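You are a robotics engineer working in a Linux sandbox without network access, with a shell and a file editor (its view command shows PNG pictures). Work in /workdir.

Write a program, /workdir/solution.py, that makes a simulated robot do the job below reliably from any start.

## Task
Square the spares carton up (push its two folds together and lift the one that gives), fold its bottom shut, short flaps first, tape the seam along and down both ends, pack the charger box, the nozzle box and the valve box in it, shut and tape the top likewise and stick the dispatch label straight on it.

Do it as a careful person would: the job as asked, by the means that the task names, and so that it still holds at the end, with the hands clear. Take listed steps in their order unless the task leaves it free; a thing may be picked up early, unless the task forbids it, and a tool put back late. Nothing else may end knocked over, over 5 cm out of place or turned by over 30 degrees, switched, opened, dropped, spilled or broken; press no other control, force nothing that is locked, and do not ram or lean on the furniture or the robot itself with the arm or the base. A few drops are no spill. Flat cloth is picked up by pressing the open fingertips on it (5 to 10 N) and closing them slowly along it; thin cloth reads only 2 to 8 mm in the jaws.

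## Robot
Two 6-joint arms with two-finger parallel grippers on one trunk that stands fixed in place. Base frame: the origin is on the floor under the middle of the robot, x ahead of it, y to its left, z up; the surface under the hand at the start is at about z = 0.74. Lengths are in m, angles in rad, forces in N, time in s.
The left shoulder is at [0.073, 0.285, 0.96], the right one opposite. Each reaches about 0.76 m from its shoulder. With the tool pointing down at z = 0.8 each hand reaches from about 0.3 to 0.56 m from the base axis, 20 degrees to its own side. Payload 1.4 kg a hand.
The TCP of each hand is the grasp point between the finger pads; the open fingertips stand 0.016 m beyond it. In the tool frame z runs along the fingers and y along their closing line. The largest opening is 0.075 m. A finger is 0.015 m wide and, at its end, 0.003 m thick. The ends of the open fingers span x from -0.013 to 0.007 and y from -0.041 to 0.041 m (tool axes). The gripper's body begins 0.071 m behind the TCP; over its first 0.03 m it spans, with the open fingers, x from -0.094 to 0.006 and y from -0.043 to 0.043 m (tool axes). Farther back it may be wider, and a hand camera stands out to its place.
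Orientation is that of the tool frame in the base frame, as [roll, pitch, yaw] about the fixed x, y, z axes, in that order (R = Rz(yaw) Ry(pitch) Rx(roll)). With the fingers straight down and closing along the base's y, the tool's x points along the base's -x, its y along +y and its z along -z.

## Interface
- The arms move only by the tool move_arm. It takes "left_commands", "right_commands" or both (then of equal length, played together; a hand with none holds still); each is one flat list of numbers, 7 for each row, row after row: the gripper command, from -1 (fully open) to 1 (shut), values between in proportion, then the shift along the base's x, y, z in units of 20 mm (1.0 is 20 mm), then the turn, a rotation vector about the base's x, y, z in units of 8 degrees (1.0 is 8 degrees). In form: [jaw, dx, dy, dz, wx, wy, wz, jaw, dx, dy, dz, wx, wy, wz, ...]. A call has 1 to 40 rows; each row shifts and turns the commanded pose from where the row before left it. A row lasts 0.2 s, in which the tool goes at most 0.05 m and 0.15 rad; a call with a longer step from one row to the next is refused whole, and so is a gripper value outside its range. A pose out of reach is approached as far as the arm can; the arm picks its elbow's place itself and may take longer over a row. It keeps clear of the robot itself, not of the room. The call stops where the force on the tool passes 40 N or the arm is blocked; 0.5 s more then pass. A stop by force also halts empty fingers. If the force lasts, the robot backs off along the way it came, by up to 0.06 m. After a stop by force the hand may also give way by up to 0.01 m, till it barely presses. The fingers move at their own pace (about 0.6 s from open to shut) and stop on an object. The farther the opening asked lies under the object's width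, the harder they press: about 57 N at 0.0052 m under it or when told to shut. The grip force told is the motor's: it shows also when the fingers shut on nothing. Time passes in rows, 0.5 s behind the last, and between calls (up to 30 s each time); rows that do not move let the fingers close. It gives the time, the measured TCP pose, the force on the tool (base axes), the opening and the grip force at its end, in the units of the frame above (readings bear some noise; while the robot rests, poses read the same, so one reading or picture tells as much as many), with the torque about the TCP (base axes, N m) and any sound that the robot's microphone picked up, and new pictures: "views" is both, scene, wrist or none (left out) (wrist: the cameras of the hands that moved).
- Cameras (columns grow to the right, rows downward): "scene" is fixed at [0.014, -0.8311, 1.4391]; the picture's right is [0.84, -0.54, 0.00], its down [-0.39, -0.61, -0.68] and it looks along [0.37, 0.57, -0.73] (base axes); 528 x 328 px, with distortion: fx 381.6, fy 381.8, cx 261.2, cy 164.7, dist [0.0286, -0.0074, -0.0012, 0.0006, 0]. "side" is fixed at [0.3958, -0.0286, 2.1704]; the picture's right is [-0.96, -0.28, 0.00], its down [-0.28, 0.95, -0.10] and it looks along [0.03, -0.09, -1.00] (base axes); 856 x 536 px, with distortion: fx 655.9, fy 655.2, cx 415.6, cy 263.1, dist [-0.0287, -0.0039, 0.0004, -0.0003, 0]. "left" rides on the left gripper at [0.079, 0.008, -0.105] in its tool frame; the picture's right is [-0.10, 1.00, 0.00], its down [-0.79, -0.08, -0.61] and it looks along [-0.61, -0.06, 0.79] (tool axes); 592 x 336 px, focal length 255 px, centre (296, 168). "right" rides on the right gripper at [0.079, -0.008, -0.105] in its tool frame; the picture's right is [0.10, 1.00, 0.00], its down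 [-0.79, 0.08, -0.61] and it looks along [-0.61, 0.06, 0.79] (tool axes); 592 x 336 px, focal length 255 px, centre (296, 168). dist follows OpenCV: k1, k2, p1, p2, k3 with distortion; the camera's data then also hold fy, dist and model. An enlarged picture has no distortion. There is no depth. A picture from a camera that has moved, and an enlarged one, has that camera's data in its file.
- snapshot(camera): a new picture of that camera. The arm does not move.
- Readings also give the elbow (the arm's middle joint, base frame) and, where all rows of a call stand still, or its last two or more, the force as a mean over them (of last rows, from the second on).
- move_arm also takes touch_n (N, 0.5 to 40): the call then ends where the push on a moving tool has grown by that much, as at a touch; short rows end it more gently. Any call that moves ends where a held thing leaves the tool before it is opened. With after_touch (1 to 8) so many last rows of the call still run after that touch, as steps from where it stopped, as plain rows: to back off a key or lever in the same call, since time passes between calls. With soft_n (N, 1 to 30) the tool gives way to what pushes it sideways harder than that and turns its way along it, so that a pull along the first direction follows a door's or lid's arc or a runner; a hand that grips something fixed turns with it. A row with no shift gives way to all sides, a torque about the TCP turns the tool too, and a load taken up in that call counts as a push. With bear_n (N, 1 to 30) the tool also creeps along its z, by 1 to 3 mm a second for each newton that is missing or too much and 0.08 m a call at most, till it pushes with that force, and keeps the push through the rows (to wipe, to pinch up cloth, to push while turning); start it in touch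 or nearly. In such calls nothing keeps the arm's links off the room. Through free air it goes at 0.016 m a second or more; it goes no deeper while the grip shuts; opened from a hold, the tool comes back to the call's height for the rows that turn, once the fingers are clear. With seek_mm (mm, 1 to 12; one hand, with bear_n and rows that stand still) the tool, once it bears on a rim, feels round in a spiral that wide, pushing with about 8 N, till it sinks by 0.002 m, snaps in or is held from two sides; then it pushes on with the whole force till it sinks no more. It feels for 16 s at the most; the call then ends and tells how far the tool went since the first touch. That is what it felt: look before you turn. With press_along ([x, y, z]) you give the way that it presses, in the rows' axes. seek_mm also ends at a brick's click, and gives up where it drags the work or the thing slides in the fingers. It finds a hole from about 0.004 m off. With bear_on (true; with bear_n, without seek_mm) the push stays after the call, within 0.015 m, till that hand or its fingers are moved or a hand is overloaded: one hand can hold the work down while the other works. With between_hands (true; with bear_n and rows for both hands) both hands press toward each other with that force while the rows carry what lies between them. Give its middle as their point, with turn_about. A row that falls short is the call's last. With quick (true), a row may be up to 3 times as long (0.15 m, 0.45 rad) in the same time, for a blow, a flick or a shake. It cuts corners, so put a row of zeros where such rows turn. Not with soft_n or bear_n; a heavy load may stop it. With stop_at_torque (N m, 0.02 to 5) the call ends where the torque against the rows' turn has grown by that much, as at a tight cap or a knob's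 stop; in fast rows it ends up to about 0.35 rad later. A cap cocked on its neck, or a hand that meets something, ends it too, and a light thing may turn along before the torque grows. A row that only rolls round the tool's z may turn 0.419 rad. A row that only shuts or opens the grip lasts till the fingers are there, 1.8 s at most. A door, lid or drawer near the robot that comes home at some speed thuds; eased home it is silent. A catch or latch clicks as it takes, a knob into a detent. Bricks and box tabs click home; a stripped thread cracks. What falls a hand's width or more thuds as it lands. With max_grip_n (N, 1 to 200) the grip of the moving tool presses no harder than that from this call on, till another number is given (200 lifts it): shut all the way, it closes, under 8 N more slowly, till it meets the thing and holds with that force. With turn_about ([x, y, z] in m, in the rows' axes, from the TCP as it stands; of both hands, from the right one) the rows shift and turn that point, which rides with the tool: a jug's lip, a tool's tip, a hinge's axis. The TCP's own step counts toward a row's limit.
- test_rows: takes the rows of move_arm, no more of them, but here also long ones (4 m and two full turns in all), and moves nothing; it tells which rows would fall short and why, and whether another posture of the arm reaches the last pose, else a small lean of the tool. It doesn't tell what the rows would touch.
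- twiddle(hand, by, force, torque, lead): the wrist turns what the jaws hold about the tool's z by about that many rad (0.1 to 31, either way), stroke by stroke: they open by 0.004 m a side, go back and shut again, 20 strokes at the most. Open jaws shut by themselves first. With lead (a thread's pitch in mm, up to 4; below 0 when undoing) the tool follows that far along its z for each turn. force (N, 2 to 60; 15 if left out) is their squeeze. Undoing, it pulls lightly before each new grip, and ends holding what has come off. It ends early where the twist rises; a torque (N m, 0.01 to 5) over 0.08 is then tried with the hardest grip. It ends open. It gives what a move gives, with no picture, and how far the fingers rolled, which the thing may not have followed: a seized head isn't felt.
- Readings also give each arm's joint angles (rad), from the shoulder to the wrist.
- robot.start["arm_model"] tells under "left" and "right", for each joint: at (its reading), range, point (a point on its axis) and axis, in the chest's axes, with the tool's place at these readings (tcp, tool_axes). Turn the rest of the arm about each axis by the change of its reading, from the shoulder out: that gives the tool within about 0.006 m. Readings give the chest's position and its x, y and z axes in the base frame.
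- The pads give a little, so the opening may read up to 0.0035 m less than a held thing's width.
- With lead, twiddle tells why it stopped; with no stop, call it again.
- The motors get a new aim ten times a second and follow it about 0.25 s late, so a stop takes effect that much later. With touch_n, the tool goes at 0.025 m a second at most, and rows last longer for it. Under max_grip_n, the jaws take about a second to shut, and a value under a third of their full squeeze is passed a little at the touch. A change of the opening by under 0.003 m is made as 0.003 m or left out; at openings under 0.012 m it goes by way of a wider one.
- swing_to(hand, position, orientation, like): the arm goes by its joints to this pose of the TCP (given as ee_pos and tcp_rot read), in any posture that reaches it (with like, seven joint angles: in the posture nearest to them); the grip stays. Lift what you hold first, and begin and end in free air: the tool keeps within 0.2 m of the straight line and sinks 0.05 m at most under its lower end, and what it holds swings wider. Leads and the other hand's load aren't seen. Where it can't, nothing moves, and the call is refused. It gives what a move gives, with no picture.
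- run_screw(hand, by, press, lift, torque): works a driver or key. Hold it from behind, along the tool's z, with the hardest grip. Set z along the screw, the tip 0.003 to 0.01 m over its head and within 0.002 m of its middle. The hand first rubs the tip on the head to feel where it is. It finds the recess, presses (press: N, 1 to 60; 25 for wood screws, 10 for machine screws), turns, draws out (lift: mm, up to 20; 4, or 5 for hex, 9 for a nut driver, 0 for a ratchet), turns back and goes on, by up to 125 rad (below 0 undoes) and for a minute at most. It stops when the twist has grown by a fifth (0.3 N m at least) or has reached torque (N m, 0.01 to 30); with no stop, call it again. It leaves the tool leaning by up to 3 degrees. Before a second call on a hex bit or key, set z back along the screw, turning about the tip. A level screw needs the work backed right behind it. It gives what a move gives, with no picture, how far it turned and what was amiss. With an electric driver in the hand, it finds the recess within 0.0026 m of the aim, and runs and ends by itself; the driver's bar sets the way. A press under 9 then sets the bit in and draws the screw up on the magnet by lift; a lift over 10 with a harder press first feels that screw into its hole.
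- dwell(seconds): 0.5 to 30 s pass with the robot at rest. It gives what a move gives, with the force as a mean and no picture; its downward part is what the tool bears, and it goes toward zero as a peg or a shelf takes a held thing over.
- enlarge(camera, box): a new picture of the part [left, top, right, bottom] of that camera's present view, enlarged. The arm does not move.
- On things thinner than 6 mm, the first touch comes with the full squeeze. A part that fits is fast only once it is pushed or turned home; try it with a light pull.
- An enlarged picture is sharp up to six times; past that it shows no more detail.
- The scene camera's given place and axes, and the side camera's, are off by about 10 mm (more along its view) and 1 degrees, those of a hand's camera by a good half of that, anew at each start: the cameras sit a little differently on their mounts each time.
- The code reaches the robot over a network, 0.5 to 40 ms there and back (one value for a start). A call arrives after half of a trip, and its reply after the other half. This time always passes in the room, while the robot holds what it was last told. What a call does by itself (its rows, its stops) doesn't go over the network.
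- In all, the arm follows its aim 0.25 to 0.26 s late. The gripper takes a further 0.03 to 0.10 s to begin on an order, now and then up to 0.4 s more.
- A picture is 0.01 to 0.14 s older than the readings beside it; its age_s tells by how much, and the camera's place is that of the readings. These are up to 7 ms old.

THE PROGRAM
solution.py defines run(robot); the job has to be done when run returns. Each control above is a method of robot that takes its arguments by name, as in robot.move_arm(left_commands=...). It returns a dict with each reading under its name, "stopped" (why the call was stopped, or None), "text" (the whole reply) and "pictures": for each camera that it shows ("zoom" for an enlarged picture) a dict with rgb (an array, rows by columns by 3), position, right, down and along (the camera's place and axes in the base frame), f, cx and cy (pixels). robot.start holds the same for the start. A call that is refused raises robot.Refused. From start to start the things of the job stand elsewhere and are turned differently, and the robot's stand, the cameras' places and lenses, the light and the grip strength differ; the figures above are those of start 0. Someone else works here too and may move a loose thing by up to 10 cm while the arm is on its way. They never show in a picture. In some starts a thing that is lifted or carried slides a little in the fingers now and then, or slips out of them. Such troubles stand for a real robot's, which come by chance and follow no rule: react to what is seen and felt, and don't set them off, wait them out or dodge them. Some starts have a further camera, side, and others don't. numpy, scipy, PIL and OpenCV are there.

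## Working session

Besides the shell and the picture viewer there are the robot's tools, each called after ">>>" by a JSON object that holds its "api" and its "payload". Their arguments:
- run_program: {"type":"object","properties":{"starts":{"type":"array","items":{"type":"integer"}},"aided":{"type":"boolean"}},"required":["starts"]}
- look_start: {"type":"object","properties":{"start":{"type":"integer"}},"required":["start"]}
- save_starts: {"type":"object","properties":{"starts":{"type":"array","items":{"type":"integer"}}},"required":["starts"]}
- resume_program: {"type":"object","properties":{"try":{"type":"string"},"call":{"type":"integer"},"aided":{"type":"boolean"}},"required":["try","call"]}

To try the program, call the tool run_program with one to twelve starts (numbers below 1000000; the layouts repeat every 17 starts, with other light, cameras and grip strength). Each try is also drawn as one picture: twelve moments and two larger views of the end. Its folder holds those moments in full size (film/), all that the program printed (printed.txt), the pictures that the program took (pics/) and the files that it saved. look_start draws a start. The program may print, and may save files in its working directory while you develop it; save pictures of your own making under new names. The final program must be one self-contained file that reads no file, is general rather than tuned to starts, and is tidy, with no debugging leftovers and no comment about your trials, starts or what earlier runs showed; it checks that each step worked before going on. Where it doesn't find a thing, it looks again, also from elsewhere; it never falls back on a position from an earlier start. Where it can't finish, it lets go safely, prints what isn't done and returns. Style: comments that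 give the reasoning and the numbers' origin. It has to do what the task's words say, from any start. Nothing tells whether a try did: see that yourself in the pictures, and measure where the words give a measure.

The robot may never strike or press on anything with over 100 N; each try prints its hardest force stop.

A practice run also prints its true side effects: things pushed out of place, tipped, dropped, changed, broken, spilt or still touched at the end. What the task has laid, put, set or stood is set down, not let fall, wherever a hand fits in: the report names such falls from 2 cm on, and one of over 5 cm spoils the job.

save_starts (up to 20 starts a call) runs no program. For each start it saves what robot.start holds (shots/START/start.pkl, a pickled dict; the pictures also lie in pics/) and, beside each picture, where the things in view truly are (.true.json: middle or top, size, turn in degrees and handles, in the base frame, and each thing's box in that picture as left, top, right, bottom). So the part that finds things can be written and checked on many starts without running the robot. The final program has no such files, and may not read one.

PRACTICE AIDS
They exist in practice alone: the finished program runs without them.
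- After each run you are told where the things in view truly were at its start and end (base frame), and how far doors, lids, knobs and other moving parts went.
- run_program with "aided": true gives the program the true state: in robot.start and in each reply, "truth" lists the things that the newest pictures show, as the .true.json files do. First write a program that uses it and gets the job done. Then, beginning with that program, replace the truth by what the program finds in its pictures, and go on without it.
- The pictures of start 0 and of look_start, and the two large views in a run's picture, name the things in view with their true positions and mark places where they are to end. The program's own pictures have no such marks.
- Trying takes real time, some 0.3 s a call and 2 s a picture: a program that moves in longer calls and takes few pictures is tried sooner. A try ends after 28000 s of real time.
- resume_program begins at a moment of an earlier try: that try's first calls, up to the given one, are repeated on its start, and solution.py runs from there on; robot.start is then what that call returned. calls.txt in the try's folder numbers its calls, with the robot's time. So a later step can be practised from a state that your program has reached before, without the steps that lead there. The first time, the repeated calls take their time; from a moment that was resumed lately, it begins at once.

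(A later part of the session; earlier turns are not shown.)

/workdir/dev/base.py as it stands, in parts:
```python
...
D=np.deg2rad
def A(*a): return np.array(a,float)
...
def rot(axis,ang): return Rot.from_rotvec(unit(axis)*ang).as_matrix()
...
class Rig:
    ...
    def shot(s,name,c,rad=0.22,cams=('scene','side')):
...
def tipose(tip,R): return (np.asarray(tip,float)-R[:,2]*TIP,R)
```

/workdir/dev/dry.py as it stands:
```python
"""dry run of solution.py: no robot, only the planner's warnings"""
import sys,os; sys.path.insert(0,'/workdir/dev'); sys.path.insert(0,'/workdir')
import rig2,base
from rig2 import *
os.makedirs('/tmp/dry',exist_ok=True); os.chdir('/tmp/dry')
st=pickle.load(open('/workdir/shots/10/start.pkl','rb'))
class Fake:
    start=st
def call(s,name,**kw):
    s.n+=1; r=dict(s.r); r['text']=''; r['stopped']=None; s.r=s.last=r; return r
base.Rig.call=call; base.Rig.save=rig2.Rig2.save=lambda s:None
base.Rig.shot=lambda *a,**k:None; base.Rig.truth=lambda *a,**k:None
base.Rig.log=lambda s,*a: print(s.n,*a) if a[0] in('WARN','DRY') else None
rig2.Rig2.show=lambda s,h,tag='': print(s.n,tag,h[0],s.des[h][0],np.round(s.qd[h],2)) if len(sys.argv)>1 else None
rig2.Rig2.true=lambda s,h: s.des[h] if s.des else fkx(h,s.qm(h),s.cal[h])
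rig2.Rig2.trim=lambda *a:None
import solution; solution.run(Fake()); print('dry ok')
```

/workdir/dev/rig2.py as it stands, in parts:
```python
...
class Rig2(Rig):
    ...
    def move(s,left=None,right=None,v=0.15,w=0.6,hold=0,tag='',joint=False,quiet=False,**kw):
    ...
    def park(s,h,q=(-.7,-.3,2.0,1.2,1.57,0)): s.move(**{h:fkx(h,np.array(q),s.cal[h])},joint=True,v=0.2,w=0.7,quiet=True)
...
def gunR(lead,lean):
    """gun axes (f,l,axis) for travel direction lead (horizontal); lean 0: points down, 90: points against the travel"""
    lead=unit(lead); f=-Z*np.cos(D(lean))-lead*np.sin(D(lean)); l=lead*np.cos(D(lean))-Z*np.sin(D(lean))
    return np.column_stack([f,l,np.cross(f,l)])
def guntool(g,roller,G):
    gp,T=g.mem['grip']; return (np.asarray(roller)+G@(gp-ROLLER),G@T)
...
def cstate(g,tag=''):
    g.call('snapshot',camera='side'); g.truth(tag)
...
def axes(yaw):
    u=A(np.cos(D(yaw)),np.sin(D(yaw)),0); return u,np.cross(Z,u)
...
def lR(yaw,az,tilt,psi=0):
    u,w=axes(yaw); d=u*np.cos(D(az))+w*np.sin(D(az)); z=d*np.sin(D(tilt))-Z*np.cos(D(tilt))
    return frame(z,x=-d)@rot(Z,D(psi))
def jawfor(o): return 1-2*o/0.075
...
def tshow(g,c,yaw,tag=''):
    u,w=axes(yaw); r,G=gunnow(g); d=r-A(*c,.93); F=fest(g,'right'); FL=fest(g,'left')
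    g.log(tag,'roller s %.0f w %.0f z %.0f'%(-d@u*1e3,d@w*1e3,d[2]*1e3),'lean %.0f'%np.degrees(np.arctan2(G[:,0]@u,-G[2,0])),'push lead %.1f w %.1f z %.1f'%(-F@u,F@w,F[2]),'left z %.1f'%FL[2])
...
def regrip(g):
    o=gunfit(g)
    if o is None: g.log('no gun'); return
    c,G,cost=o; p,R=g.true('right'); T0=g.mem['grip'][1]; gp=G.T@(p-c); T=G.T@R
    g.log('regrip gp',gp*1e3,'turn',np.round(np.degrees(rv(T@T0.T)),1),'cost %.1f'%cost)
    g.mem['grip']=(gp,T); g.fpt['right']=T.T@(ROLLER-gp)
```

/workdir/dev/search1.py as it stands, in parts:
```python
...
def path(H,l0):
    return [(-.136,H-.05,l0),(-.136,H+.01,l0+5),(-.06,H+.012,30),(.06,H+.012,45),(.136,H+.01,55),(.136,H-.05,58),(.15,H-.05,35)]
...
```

```bash
cd /workdir; ls runs/035_start10/pics runs/035_start10/film; python3 - <<'E'
import cv2,glob,numpy as np
a=[cv2.imread(f) for f in sorted(glob.glob('runs/035_start10/pics/*right.png')+glob.glob('runs/035_start10/pics/*left.png'))]
cv2.imwrite('pics/a.png',np.hstack(a[-2:]))
E
```

```text
runs/035_start10/film:
00_246s.png
01_246s.png
02_246s.png
03_265s.png
04_265s.png
05_265s.png
06_265s.png
07_265s.png
08_265s.png
09_265s.png
10_265s.png
11_265s.png

runs/035_start10/pics:
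246_zoom.json
246_zoom.png
247_side.json
247_side.png
249_side.json
249_side.png
251_side.json
251_side.png
253_side.json
253_side.png
254_zoom.json
254_zoom.png
255_right.json
255_right.png
256_left.json
256_left.png
258_side.json
258_side.png
261_side.json
261_side.png
```

View /workdir/pics/a.png

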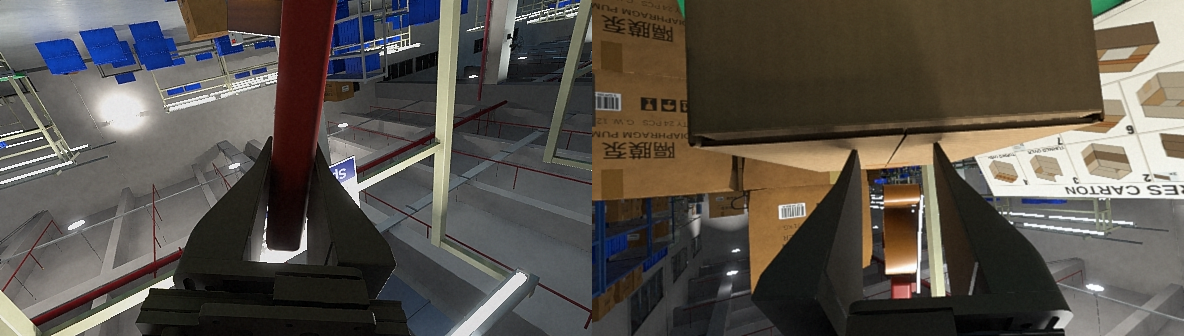

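```bash
cd /workdir
cat > solution.py <<'E'
import sys; sys.path.insert(0,'/workdir/dev')
from rig2 import *
def run(robot):
    g=Rig2(robot,10,'/workdir/runs/032_start10/state_180.pkl')
    c=A(.430,-.198); yaw=-64; hz=.928; u,w=axes(yaw); lead=-u; top=A(*c,.93)
    g.bias['right']*=0
    def P(s,dz,lam,F=None): return (*guntool(g,top+lead*s+Z*dz,gunR(lead,lam)),1,np.zeros(3) if F is None else F)
    def Lh(du,F,up=0): return (*tipose(top+u*du+Z*(0.006+up),lR(yaw,8,50)),jawfor(0.04),-Z*F)
    def sh(n,s=0): g.shot(n,top+lead*s,.13); regrip(g); tshow(g,c,yaw,n)
    def st(n): cstate(g); regrip(g); tshow(g,c,yaw,n)
    st('start')
    g.move(left=[Lh(.04,1,.008),Lh(-.06,1,.008),Lh(-.06,9)],v=0.05,quiet=True)
    g.move(right=P(-.16,-0.05,-12),v=0.08,quiet=True); st('pre')
    g.move(right=[P(-.138,-.05,-12),P(-.1355,-.05,-12,lead*5)],v=0.03,hold=2,quiet=True); st('press')
    g.move(right=P(-.1355,-.025,-8,lead*4+Z),v=0.03,quiet=True); st('up')
    g.move(right=[P(-.1355,-.008,-2,lead*3+Z),P(-.133,.008,2,lead*2+Z),P(-.12,.012,5,lead*1-Z*2),P(-.10,.012,8,lead*1-Z*5)],v=0.03,quiet=True); sh('corner',-.05)
    g.move(right=P(-.03,.012,8,-Z*6+lead),v=0.04,quiet=True); sh('roll',-.05)
    g.move(left=[Lh(-.06,0,.02),Lh(-.25,0,.05)],v=0.1,quiet=True); g.park('left'); st('away')
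    g.move(right=P(.06,.012,50,-Z*6+lead),v=0.04,w=.4,quiet=True); sh('roll2',.05)
    g.move(right=P(.11,.012,70,-Z*3+lead),v=0.04,w=.4,quiet=True); st('edge')
    g.move(right=[P(.13,.014,75),P(.145,.005,80),P(.14,-.015,80)],v=0.03,w=.4,quiet=True); sh('beyond',.1)
    g.move(right=[P(.1355,-.02,80,-lead*2),P(.1355,-.06,80,-lead*3-Z)],v=0.03,w=.4,quiet=True); sh('wall',.1)
    for lam in (65,55,45):
        g.move(right=P(.1355,-.065,lam,-lead*3-Z*1),v=0.03,w=.3,quiet=True); sh('cut%d'%lam,.1)
    g.move(right=P(.2,-.03,45),v=0.05,quiet=True); sh('off',.1)
E
python3 dev/dry.py
```

```text
dry ok
```

>>> {"api": "resume_program", "payload": {"try": "032_start10", "call": 180, "aided": true}}

```text
start 10: the program ran to its end; ended at 279 s after 40 calls; force stops 0; side effects: spares gun is still touched; picture: runs/036_start10/film.png
truly, at the start (base frame, m): spares carton middle [0.445, -0.135, 0.742], turned -90.0 degrees; charger box middle [0.581, 0.213, 0.76], turned -68.0 degrees; spares carton inside top [0.4, -0.135, 0.828], turned -90.0 degrees; nozzle box middle [0.454, 0.089, 0.756], turned -167.0 degrees; valve box middle [0.403, 0.227, 0.758], turned -20.0 degrees; dispatch label middle [0.58, 0.07, 0.815], turned -90.0 degrees; spares carton front bottom flap middle [0.351, -0.135, 0.742], turned to 0.0 degrees (shut 90.0, open 0.0); spares carton left bottom flap middle [0.355, -0.1, 0.749], turned to 0.0 degrees (shut 90.0, open 0.0); spares carton back bottom flap middle [0.351, -0.305, 0.752], turned to 0.0 degrees (shut 90.0, open 0.0); spares carton left wall middle [0.445, -0.1, 0.749], turned to 2.0 degrees (shut 90.0, open 0.0); spares carton back wall middle [0.445, -0.305, 0.752], turned to 178.0 degrees (shut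 90.0, open 0.0); spares carton front top flap middle [0.539, -0.135, 0.742], turned to 0.0 degrees (shut 90.0, open 0.0); spares carton left top flap middle [0.535, -0.1, 0.749], turned to 0.0 degrees (shut 90.0, open 0.0); spares carton back top flap middle [0.539, -0.305, 0.752], turned to 0.0 degrees (shut 90.0, open 0.0); label feeder middle [0.606, 0.07, 0.777], turned -90.0 degrees; red tape gun middle [0.479, -0.576, 0.769], turned 10.0 degrees
truly, at the end (base frame, m): spares carton middle [0.365, -0.263, 0.876], turned -64.0 degrees; charger box middle [0.581, 0.213, 0.76], turned -68.0 degrees; spares carton inside top [0.443, -0.225, 0.921], turned -64.0 degrees; nozzle box middle [0.454, 0.089, 0.756], turned -167.0 degrees; valve box middle [0.403, 0.227, 0.758], turned -20.0 degrees; dispatch label middle [0.58, 0.07, 0.815], turned -90.0 degrees; red tape gun middle [0.317, 0.033, 1.038], turned -64.0 degrees; spares carton left wall middle [0.39, -0.116, 0.876], turned to 89.6 degrees (shut 90.0, open 0.0); spares carton left bottom flap middle [0.409, -0.155, 0.923], turned to 89.9 degrees (shut 90.0, open 0.0); spares carton left top flap middle [0.391, -0.117, 0.787], turned to 1.2 degrees (shut 90.0, open 0.0); spares carton back bottom flap middle [0.483, -0.207, 0.927], turned to 90.2 degrees (shut 90.0, open 0.0); spares carton front bottom flap middle [0.404, -0.244, 0.927], turned to 90.0 degrees (shut 90.0, open 0.0); spares carton back wall middle [0.521, -0.188, 0.876], turned to 90.4 degrees (shut 90.0, open 0.0); label feeder middle [0.606, 0.07, 0.777], turned -90.0 degrees; spares carton right bottom flap middle [0.478, -0.296, 0.923], turned to 90.0 degrees (shut 90.0, open 0.0); spares carton back top flap middle [0.521, -0.189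, 0.783], turned to 1.4 degrees (shut 90.0, open 0.0)
truly, parts that move: spares carton front bottom flap turns from 90 (shut) to 0 (open) degrees: 0 at the start, 0 to 90 on the way, 90 at the end; spares carton left bottom flap turns from 90 (shut) to 0 (open) degrees: 0 at the start, 0 to 90 on the way, 89.9 at the end; spares carton back bottom flap turns from 90 (shut) to 0 (open) degrees: 0 at the start, 0 to 90.3 on the way, 90.2 at the end; spares carton left wall turns from 90 (shut) to 0 (open) degrees: 2 at the start, 2 to 89.6 on the way, 89.6 at the end; spares carton back wall turns from 90 (shut) to 0 (open) degrees: 178 at the start, 90.4 to 178 on the way, 90.4 at the end; spares carton front top flap turns from 90 (shut) to 0 (open) degrees: 0 at the start, 0 to 0.2 on the way, 0.2 at the end; spares carton left top flap turns from 90 (shut) to 0 (open) degrees: 0 at the start, 0 to 1.2 on the way, 1.2 at the end; spares carton back top flap turns from 90 (shut) to 0 (open) degrees: 0 at the start, 0 to 2.4 on the way, 1.4 at the end
```

```bash
cd /workdir; dev/l 2 130 | sed 's/ [a-z]*[fw]:[-0-9.]*//g'
```

```text
/workdir/runs/036_start10 9
[181 232s] T  c:[0.353, -0.237, 0.876] y-64 t90 red tape gun:[0.544, -0.447, 0.971] y129 t84 b
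[181 232s] regrip gp [-57.822  22.403   4.594] turn [-1.  -5.6 -1.3] cost 1.3
[181 232s] start roller s -159 w -22 z -48 lean -31 push lead 0.3 w 0.1 z -0.6 left z -10.4
[184 238s] T  c:[0.353, -0.237, 0.876] y-64 t90 red tape gun:[0.538, -0.414, 1.008] y114 t91 bw
[184 238s] regrip gp [-57.247  22.088   4.841] turn [ 0.5 -0.2  0.3] cost 1.5
[184 238s] pre roller s -163 w 2 z -45 lean -11 push lead 0.1 w 0.2 z -0.8 left z -7.7
[185 240s] TEXT ['heard: rip']
[186 240s] T  c:[0.353, -0.237, 0.876] y-64 t90 red tape gun:[0.527, -0.391, 1.007] y113 t91 bw
[186 240s] regrip gp [-55.818  23.979   4.866] turn [0.7 0.1 0.5] cost 0.1
[186 240s] press roller s -135 w 3 z -45 lean -12 push lead 4.7 w 0.0 z -1.3 left z -7.8
[188 241s] T  c:[0.351, -0.234, 0.88] y-64 t90 red tape gun:[0.522, -0.379, 1.036] y110 t91
[188 241s] regrip gp [-56.983  23.918   4.538] turn [-0.9 -0.1  0. ] cost 0.1
[188 241s] up roller s -131 w 5 z -21 lean -8 push lead 3.6 w -0.8 z 0.0 left z -7.7
[189 246s] TEXT ['heard: rip, rip']
[191 246s] T corner c:[0.353, -0.237, 0.876] y-64 t90 red tape gun:[0.49, -0.311, 1.088] y-59 t90
[191 246s] regrip gp [-56.049  20.734   3.044] turn [ 0.6 -0.4 -0.1] cost 1.0
[191 246s] corner roller s -94 w 4 z 16 lean 8 push lead 0.8 w -0.7 z -4.9 left z -7.5
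[192 248s] TEXT ['heard: rip, rip']
[194 248s] T roll c:[0.353, -0.237, 0.876] y-64 t90 red tape gun:[0.458, -0.251, 1.088] y-56 t91
[194 248s] regrip gp [-54.303  20.31    2.136] turn [-1.2  0.2  0. ] cost 0.4
[194 248s] roll roller s -25 w 5 z 16 lean 8 push lead 0.6 w -0.2 z -6.3 left z -7.5
[197 255s] T  red tape gun:[0.458, -0.251, 1.088] y-56 t91 bt
[197 255s] regrip gp [-54.318  20.569   2.041] turn [ 0.1 -0.   0.1] cost 0.4
[197 255s] away roller s -25 w 5 z 16 lean 8 push lead 0.6 w -0.3 z -6.2 left z 8.6
[198 262s] TEXT ['heard: rip, rip, rip, rip, rip']
[200 262s] T roll2 c:[0.353, -0.237, 0.876] y-64 t90 red tape gun:[0.372, -0.075, 1.07] y-63 t89
[200 262s] regrip gp [-51.82   18.119   1.728] turn [1.9 0.2 0.6] cost 0.3
[200 262s] roll2 roller s 67 w 2 z 12 lean 50 push lead 0.7 w -0.2 z -5.7 left z 7.2
[201 265s] TEXT ['heard: rip']
[202 265s] T  c:[0.353, -0.237, 0.876] y-64 t90 red tape gun:[0.334, 0.004, 1.038] y-63 t91
[202 265s] regrip gp [-51.046  17.76    0.336] turn [-0.6  0.5  0.2] cost 0.9
[202 265s] edge roller s 116 w 6 z 10 lean 69 push lead 0.4 w 0.2 z -2.6 left z 7.0
[205 268s] T beyond c:[0.353, -0.237, 0.876] y-64 t90 red tape gun:[0.312, 0.039, 1.0] y-64 t90 
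[205 268s] regrip gp [-50.204  18.684   1.758] turn [ 0.3 -0.  -0.4] cost 0.7
[205 268s] beyond roller s 140 w -3 z -6 lean 80 push lead -0.3 w 0.1 z -1.3 left z 6.6
[208 271s] T wall c:[0.358, -0.248, 0.876] y-64 t90 red tape gun:[0.317, 0.031, 0.952] y-65 t90 
[208 271s] regrip gp [-49.505  19.482   0.526] turn [-1.   0.4  0.7] cost 0.9
[208 271s] wall roller s 127 w -3 z -47 lean 83 push lead -1.8 w -0.0 z -1.6 left z 6.3
[211 273s] T cut65 c:[0.361, -0.257, 0.876] y-64 t90 red tape gun:[0.326, 0.002, 0.969] y-67 t89
[211 273s] regrip gp [-49.887  17.169   2.177] turn [ 0.6 -0.1 -0. ] cost 0.1
[211 273s] cut65 roller s 118 w -12 z -60 lean 68 push lead -1.3 w 0.2 z -1.3 left z 6.2
[214 275s] T cut55 c:[0.363, -0.259, 0.876] y-64 t90 red tape gun:[0.336, -0.016, 0.987] y-67 t89
[214 275s] regrip gp [-49.392  15.868   2.171] turn [ 0.1  0.1 -0.5] cost 0.7
[214 275s] cut55 roller s 117 w -10 z -60 lean 58 push lead -1.2 w 0.5 z -0.9 left z 6.2
[217 276s] T cut45 c:[0.365, -0.263, 0.876] y-64 t90 red tape gun:[0.348, -0.038, 1.0] y-67 t89 
[217 276s] regrip gp [-49.95   16.192   1.809] turn [ 0.5  0.1 -0.2] cost 0.6
[217 276s] cut45 roller s 112 w -8 z -59 lean 49 push lead -1.3 w -0.1 z -1.8 left z 6.1
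[218 279s] TEXT ['heard: snap']
[220 279s] T off c:[0.365, -0.263, 0.876] y-64 t90 red tape gun:[0.317, 0.033, 1.038] y-64 t91 f
[220 279s] regrip gp [-52.978  16.303   1.18 ] turn [-0.4 -0.4  0.5] cost 0.1
[220 279s] off roller s 200 w 1 z -26 lean 44 push lead -0.6 w 0.4 z -0.9 left z 5.9
```

View /workdir/pics/sheet.png

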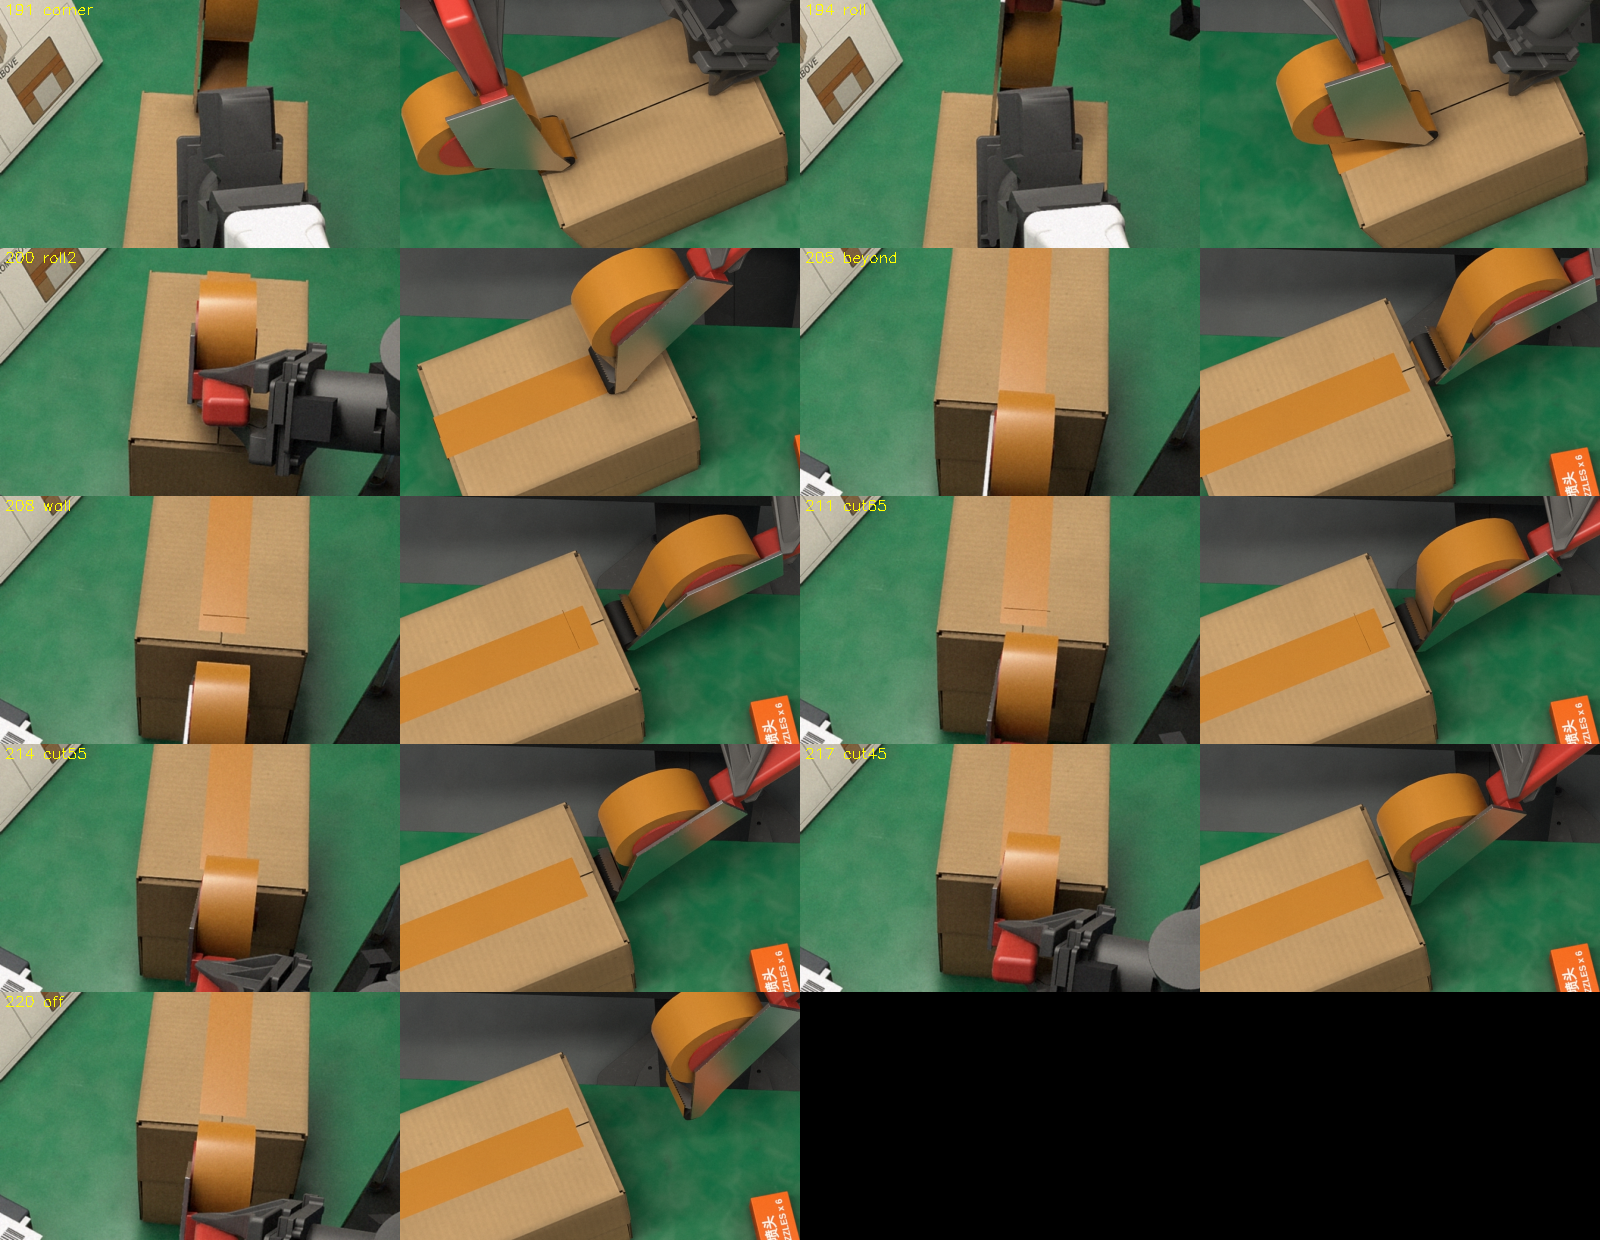

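```bash
cd /workdir
cat > solution.py <<'E'
import sys; sys.path.insert(0,'/workdir/dev')
from rig2 import *
def run(robot):
    g=Rig2(robot,10,'/workdir/runs/036_start10/state_197.pkl')
    c=A(.430,-.198); yaw=-64; hz=.928; u,w=axes(yaw); lead=-u; top=A(*c,.93)
    def P(s,dz,lam,F=None,dw=0,roll=0): return (*guntool(g,top+lead*s+Z*dz+w*dw,rot(lead,D(roll))@gunR(lead,lam)),1,np.zeros(3) if F is None else F)
    def sh(n,s=0): g.shot(n,top+lead*s,.11); regrip(g)
    def m(x,tag,**k): g.move(right=x,v=.04,w=.4,quiet=True,**k); tshow(g,c,yaw,tag)
    cstate(g); regrip(g)
    m(P(-.02,.012,30,-Z*1),'F1'); m(P(.01,.012,30,-Z*1),'F1')
    m([P(.012,.012,30,-Z*2),P(.045,.012,30,-Z*2)],'F2'); m([P(.047,.012,30,-Z*3),P(.08,.012,30,-Z*3)],'F3'); m([P(.082,.012,30,-Z*4),P(.105,.012,30,-Z*4)],'F4')
    for dz in(.03,.06,.08,.10,.12,.14): m(P(.105,dz,30),'lift')
    sh('force')
    m([P(-.09,.06,0,dw=-.055),P(-.09,.02,0,dw=-.055),P(-.09,.012,0,-Z*6,dw=-.055)],'lane2')
    s=-.09
    for lam in(-15,-25,-33,-41,-49,-57):
        m([P(s+.005,.012,lam,-Z*6,dw=-.055),P(s+.033,.012,lam,-Z*6,dw=-.055)],'lean'); s+=.033
    m(P(s,.03,-40,dw=-.055),'lift'); m(P(s,.08,-20,dw=-.055),'lift'); m(P(s,.15,0,dw=-.055),'lift'); sh('lean')
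    m([P(-.09,.06,20,dw=.055),P(-.09,.02,20,dw=.055),P(-.09,.012,20,-Z*6,dw=.055)],'lane3')
    s=-.09
    for r in(-6,-12,6,12):
        m([P(s+.005,.014,20,-Z*6,dw=.055,roll=r),P(s+.048,.014,20,-Z*6,dw=.055,roll=r)],'roll%d'%r); s+=.048; cstate(g)
    m(P(s+.05,.1,40,dw=.055),'lift'); sh('roll')
E
python3 dev/dry.py
```

```text
dry ok
```

>>> {"api": "resume_program", "payload": {"try": "036_start10", "call": 197, "aided": true}}

```text
start 10: the program ran to its end; ended at 325 s after 39 calls; force stops 0; side effects: spares gun is still touched; picture: runs/037_start10/film.png
truly, at the start (base frame, m): spares carton middle [0.445, -0.135, 0.742], turned -90.0 degrees; charger box middle [0.581, 0.213, 0.76], turned -68.0 degrees; spares carton inside top [0.4, -0.135, 0.828], turned -90.0 degrees; nozzle box middle [0.454, 0.089, 0.756], turned -167.0 degrees; valve box middle [0.403, 0.227, 0.758], turned -20.0 degrees; dispatch label middle [0.58, 0.07, 0.815], turned -90.0 degrees; spares carton front bottom flap middle [0.351, -0.135, 0.742], turned to 0.0 degrees (shut 90.0, open 0.0); spares carton left bottom flap middle [0.355, -0.1, 0.749], turned to 0.0 degrees (shut 90.0, open 0.0); spares carton back bottom flap middle [0.351, -0.305, 0.752], turned to 0.0 degrees (shut 90.0, open 0.0); spares carton left wall middle [0.445, -0.1, 0.749], turned to 2.0 degrees (shut 90.0, open 0.0); spares carton back wall middle [0.445, -0.305, 0.752], turned to 178.0 degrees (shut 90.0, open 0.0); spares carton front top flap middle [0.539, -0.135, 0.742], turned to 0.0 degrees (shut 90.0, open 0.0); spares carton left top flap middle [0.535, -0.1, 0.749], turned to 0.0 degrees (shut 90.0, open 0.0); spares carton back top flap middle [0.539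, -0.305, 0.752], turned to 0.0 degrees (shut 90.0, open 0.0); label feeder middle [0.606, 0.07, 0.777], turned -90.0 degrees; red tape gun middle [0.479, -0.576, 0.769], turned 10.0 degrees
truly, at the end (base frame, m): spares carton middle [0.351, -0.238, 0.876], turned -64.0 degrees; charger box middle [0.581, 0.213, 0.76], turned -68.0 degrees; spares carton inside top [0.428, -0.2, 0.921], turned -64.0 degrees; nozzle box middle [0.454, 0.089, 0.756], turned -167.0 degrees; valve box middle [0.403, 0.227, 0.758], turned -20.0 degrees; dispatch label middle [0.58, 0.07, 0.815], turned -90.0 degrees; red tape gun middle [0.39, 0.007, 1.174], turned -62.0 degrees; spares carton left bottom flap middle [0.394, -0.13, 0.923], turned to 89.9 degrees (shut 90.0, open 0.0); spares carton left wall middle [0.375, -0.091, 0.876], turned to 89.6 degrees (shut 90.0, open 0.0); spares carton back bottom flap middle [0.468, -0.181, 0.927], turned to 90.2 degrees (shut 90.0, open 0.0); spares carton front bottom flap middle [0.389, -0.219, 0.927], turned to 90.0 degrees (shut 90.0, open 0.0); spares carton back wall middle [0.507, -0.162, 0.876], turned to 90.4 degrees (shut 90.0, open 0.0); spares carton right bottom flap middle [0.464, -0.27, 0.923], turned to 89.9 degrees (shut 90.0, open 0.0); spares carton left top flap middle [0.375, -0.092, 0.787], turned to 1.2 degrees (shut 90.0, open 0.0)
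truly, parts that move: spares carton front bottom flap turns from 90 (shut) to 0 (open) degrees: 0 at the start, 0 to 90 on the way, 90 at the end; spares carton left bottom flap turns from 90 (shut) to 0 (open) degrees: 0 at the start, 0 to 90 on the way, 89.9 at the end; spares carton back bottom flap turns from 90 (shut) to 0 (open) degrees: 0 at the start, 0 to 90.3 on the way, 90.2 at the end; spares carton left wall turns from 90 (shut) to 0 (open) degrees: 2 at the start, 2 to 89.6 on the way, 89.6 at the end; spares carton back wall turns from 90 (shut) to 0 (open) degrees: 178 at the start, 90.4 to 178 on the way, 90.4 at the end; spares carton front top flap turns from 90 (shut) to 0 (open) degrees: 0 at the start, 0 to 0 on the way, 0 at the end; spares carton left top flap turns from 90 (shut) to 0 (open) degrees: 0 at the start, 0 to 1.2 on the way, 1.2 at the end; spares carton back top flap turns from 90 (shut) to 0 (open) degrees: 0 at the start, 0 to 2.8 on the way, 1 at the end
```

```bash
cd /workdir; dev/l 1 130 | sed 's/ [a-z]*[fw]:[-0-9.]*//g; s/ left z.*//'
```

```text
/workdir/runs/037_start10 3
[198 255s] T  red tape gun:[0.458, -0.251, 1.088] y-56 t91 bt
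[198 255s] regrip gp [-54.527  20.673   1.778] turn [ 0.1 -0.1  0.1] cost 0.4
[199 258s] F1 roller s -17 w 2 z 17 lean 30 push lead -0.8 w 1.2 z -2.3
[200 259s] F1 roller s 9 w 1 z 15 lean 30 push lead 0.4 w -0.8 z -0.5
[201 261s] F2 roller s 42 w 1 z 14 lean 30 push lead 0.5 w -0.7 z -1.7
[202 263s] TEXT ['heard: snap']
[202 263s] F3 roller s 80 w 1 z 13 lean 30 push lead -0.0 w 0.1 z -3.5
[203 264s] TEXT ['heard: rip']
[203 264s] F4 roller s 101 w 1 z 13 lean 31 push lead 0.7 w -1.1 z -3.6
[204 265s] lift roller s 109 w 3 z 32 lean 29 push lead -0.3 w -0.1 z -0.6
[205 267s] lift roller s 110 w 6 z 65 lean 28 push lead -0.3 w -0.7 z -0.6
[206 268s] lift roller s 110 w 6 z 85 lean 28 push lead -0.3 w -0.6 z -0.7
[207 269s] TEXT ['heard: snap']
[207 269s] lift roller s 109 w 7 z 105 lean 29 push lead -0.0 w -1.3 z -0.3
[208 270s] lift roller s 110 w 7 z 124 lean 29 push lead 0.1 w -1.7 z -0.0
[209 271s] lift roller s 109 w 7 z 145 lean 29 push lead 0.2 w -2.0 z 0.1
[211 271s] T force c:[0.353, -0.237, 0.876] y-64 t90 red tape gun:[0.374, -0.076, 1.217] y-60 t91
[211 271s] regrip gp [-53.567  12.929   1.96 ] turn [2.5 0.3 0.5] cost 0.0
[213 281s] lane2 roller s -96 w -50 z 23 lean 2 push lead 0.1 w 2.1 z -9.3
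[214 284s] lean roller s -75 w -45 z 24 lean -11 push lead 1.1 w 0.8 z -9.2
[215 286s] lean roller s -31 w -49 z 22 lean -23 push lead 1.1 w 0.9 z -9.3
[216 288s] lean roller s 9 w -53 z 21 lean -33 push lead 1.0 w 0.7 z -8.7
[217 290s] lean roller s 32 w -48 z 20 lean -38 push lead 1.8 w 0.6 z -8.5
[218 292s] lean roller s 46 w -36 z 21 lean -40 push lead 4.0 w 1.0 z -10.2
[219 294s] lean roller s 52 w -15 z 22 lean -41 push lead 7.5 w 2.4 z -12.6
[220 297s] lift roller s 103 w -50 z 32 lean -39 push lead 1.5 w 0.4 z -1.7
[221 300s] lift roller s 102 w -46 z 89 lean -18 push lead 0.8 w 0.0 z -1.7
[222 304s] lift roller s 108 w -42 z 162 lean 0 push lead 0.0 w -1.0 z -0.8
[224 304s] T lean c:[0.351, -0.238, 0.876] y-64 t90 red tape gun:[0.354, -0.178, 1.222] y-157 t82
[224 304s] regrip gp [-59.761  17.636   1.675] turn [ -1.3 -10.8  -0.7] cost 2.2
[225 311s] lane3 roller s -90 w 54 z 14 lean 21 push lead -0.2 w 1.0 z -6.9
[226 313s] roll-6 roller s -45 w 54 z 15 lean 20 push lead 0.3 w 0.2 z -6.1
[227 313s] T  c:[0.351, -0.238, 0.876] y-64 t90 red tape gun:[0.487, -0.226, 1.092] y-48 t96 b
[228 315s] roll-12 roller s -3 w 53 z 14 lean 22 push lead 0.7 w 0.2 z -5.8
[229 315s] T  c:[0.351, -0.238, 0.876] y-64 t90 red tape gun:[0.453, -0.191, 1.091] y-37 t102 
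[230 319s] roll6 roller s 50 w 56 z 14 lean 21 push lead 0.4 w -0.5 z -5.9
[231 319s] T  c:[0.351, -0.238, 0.876] y-64 t90 red tape gun:[0.472, -0.125, 1.092] y-78 t85 lw
[232 321s] roll12 roller s 96 w 57 z 16 lean 21 push lead 0.6 w -0.7 z -5.8
[233 321s] T  c:[0.351, -0.238, 0.876] y-64 t90 red tape gun:[0.466, -0.076, 1.091] y-91 t79 bw
[234 325s] lift roller s 153 w 56 z 105 lean 39 push lead -0.2 w -0.1 z -0.7
[236 325s] T roll c:[0.351, -0.238, 0.876] y-64 t90 red tape gun:[0.39, 0.007, 1.174] y-62 t91 
[236 325s] regrip gp [-57.615  14.506   2.012] turn [0.4 0.4 0.4] cost 0.2
```

View /workdir/pics/sheet.png

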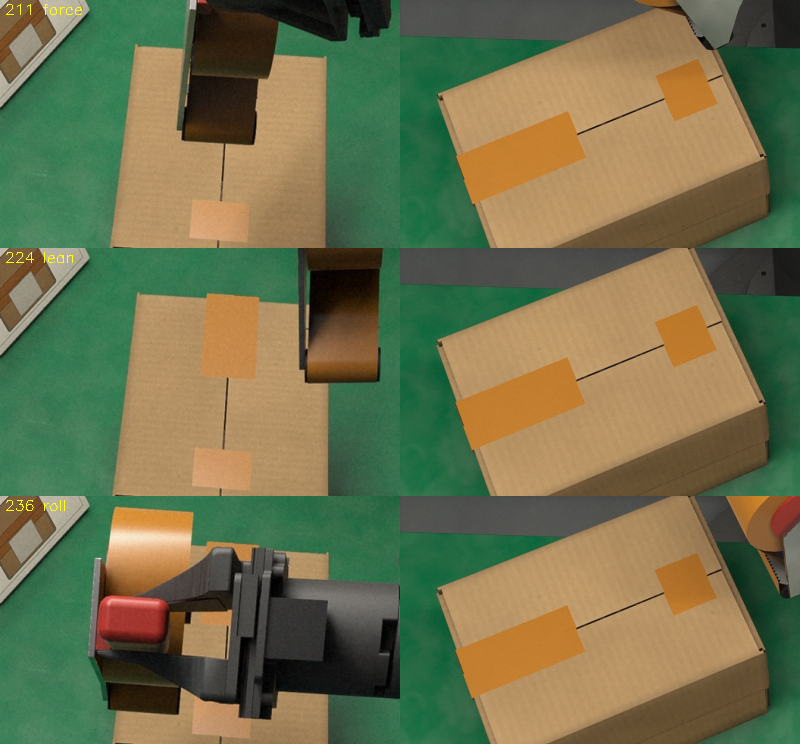

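```bash
cd /workdir
cat dev/geom.py; python3 -c "
import cv2; print(cv2.imread('pics/layouts.png').shape)"
```

```text
from rig2 import *
def hand(open_=0.0):
    P=[]
    for z in np.linspace(0.016,-0.071,10):
        d=0.016-z; th=0.003+min(d*0.30,0.022)
        for x in np.linspace(-0.013-d*0.93,0.007,2+int(d/0.015)):
            for sg in(1,-1): P.append((x,sg*(open_/2+th),z))
    for z in(-.071,-.101):
        for x in np.linspace(-.094,.006,5):
            for y in np.linspace(-.05,.05,5): P.append((x,y,z))
    for z in np.linspace(-.11,-.2,6):
        for a in np.linspace(0,6.28,9)[:-1]: P.append((-.044+.034*np.cos(a),.034*np.sin(a),z))
    for x in np.linspace(-.01,.07,9):
        for z in(-.105,-.12): P.append((x,0,z))
    for x in(.07,.104):
        for y in(-.02,.02):
            for z in(-.095,-.13): P.append((x,y,z))
    return np.array(P)
def boxdist(P,c,B,half):
    q=np.abs((P-c)@B)-half
def cloud(p,R,open_=0.0,_c={}):
    if open_ not in _c: _c[open_]=hand(open_)
    return p+_c[open_]@R.T
def mind(a,b):
    from scipy.spatial import cKDTree
    return cKDTree(a).query(b)[0].min()
def jm(h,p,R):
    q,sl=kin.ik(h,p,R); m=np.r_[kin.margin(q),sl*10]; m[4]-=0.25; return m
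(1800, 1200, 3)
```

View /workdir/pics/layouts.png

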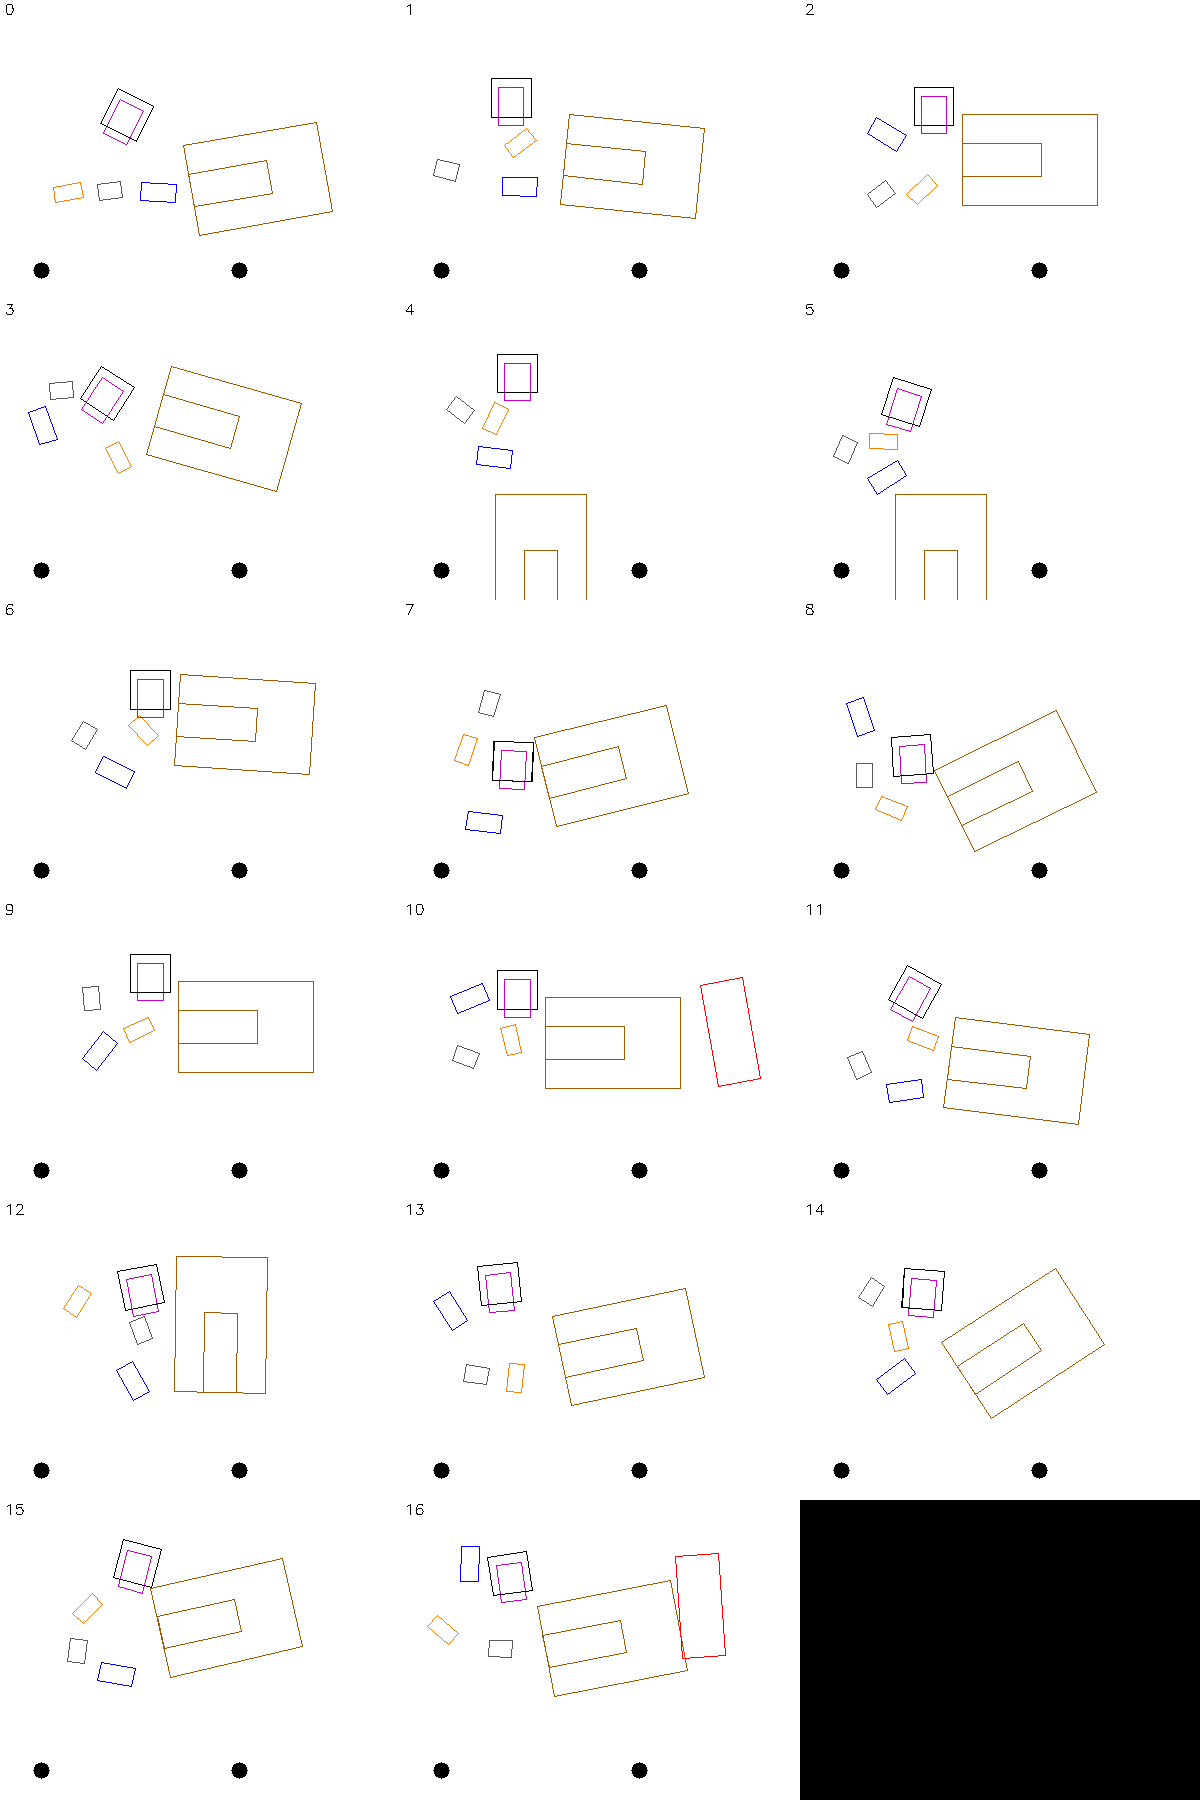

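```bash
cd /workdir; cat dev/survey.py dev/ortho.py; python3 dev/survey.py; ls -lt pics | head -5
```

```text
import sys; sys.path.insert(0,'/workdir/dev')
from base import *
S=400
def ortho(pic,z=0.74):
    xs=np.arange(0.9,0.1,-1/S); ys=np.arange(0.4,-0.85,-1/S); YY,XX=np.meshgrid(ys,xs)
    uv=project(pic,np.c_[XX.ravel(),YY.ravel(),np.full(XX.size,z)]).astype(np.float32).reshape(*XX.shape,2)
    return cv2.remap(np.asarray(pic['rgb']),uv[...,0],uv[...,1],cv2.INTER_LINEAR)
def px(x,y): return int((0.4-y)*S),int((0.9-x)*S)
ims=[]
for s in range(17):
    st=pickle.load(open(f'shots/{s}/start.pkl','rb')); im=ortho(st['pictures']['side'])[:,:,::-1].copy()
    for x in np.arange(.2,.85,.1): cv2.line(im,px(x,.4),px(x,-.85),(255,255,255) if abs(x-.3)<.01 or abs(x-.6)<.01 else (130,130,130),1)
    for y in np.arange(-.8,.4,.2): cv2.line(im,px(.1,y),px(.9,y),(255,255,255) if abs(y)<.01 else (130,130,130),1)
    cv2.putText(im,str(s),(4,24),0,0.9,(0,255,255),2); ims.append(im)
ims.append(ims[0]*0)
cv2.imwrite('pics/a.png',np.vstack([np.hstack(ims[i:i+3]) for i in range(0,18,3)]))
import sys; sys.path.insert(0,'/workdir/dev')
from base import *
def load(f):
    p=json.load(open(f+'.json')); p['rgb']=cv2.imread(f+'.png')[:,:,::-1]; return p
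def ortho(pic,o,u,v,ext,res=0.0005):
    a=np.arange(ext[0],ext[1],res); b=np.arange(ext[2],ext[3],res)
    P=np.array(o)+a[None,:,None]*np.array(u)+b[:,None,None]*np.array(v)
    uv=project(pic,P.reshape(-1,3)).reshape(len(b),len(a),2).astype(np.float32)
    im=cv2.remap(np.ascontiguousarray(pic['rgb']),uv[...,0],uv[...,1],cv2.INTER_CUBIC)
    return im
def grid(im,ext,res,step=0.02):
    im=im.copy()
    for x in np.arange(np.ceil(ext[0]/step)*step,ext[1],step):
        c=int(round((x-ext[0])/res)); im[::4,min(c,im.shape[1]-1)]=255; cv2.putText(im,'%d'%round(x*1000),(c+1,10),0,0.35,(255,255,0),1)
    for y in np.arange(np.ceil(ext[2]/step)*step,ext[3],step):
        c=int(round((y-ext[2])/res)); im[min(c,im.shape[0]-1),::4]=255; cv2.putText(im,'%d'%round(y*1000),(1,c-1),0,0.35,(255,255,0),1)
    return im
total 18536
-rw-r--r-- 1 agent agent 3774195 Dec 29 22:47 a.png
-rw-r--r-- 1 agent agent  800955 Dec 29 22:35 sheet.png
-rw-r--r-- 1 agent agent 1407955 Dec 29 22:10 s32.png
-rw-r--r-- 1 agent agent 1379290 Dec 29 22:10 s31.png
```

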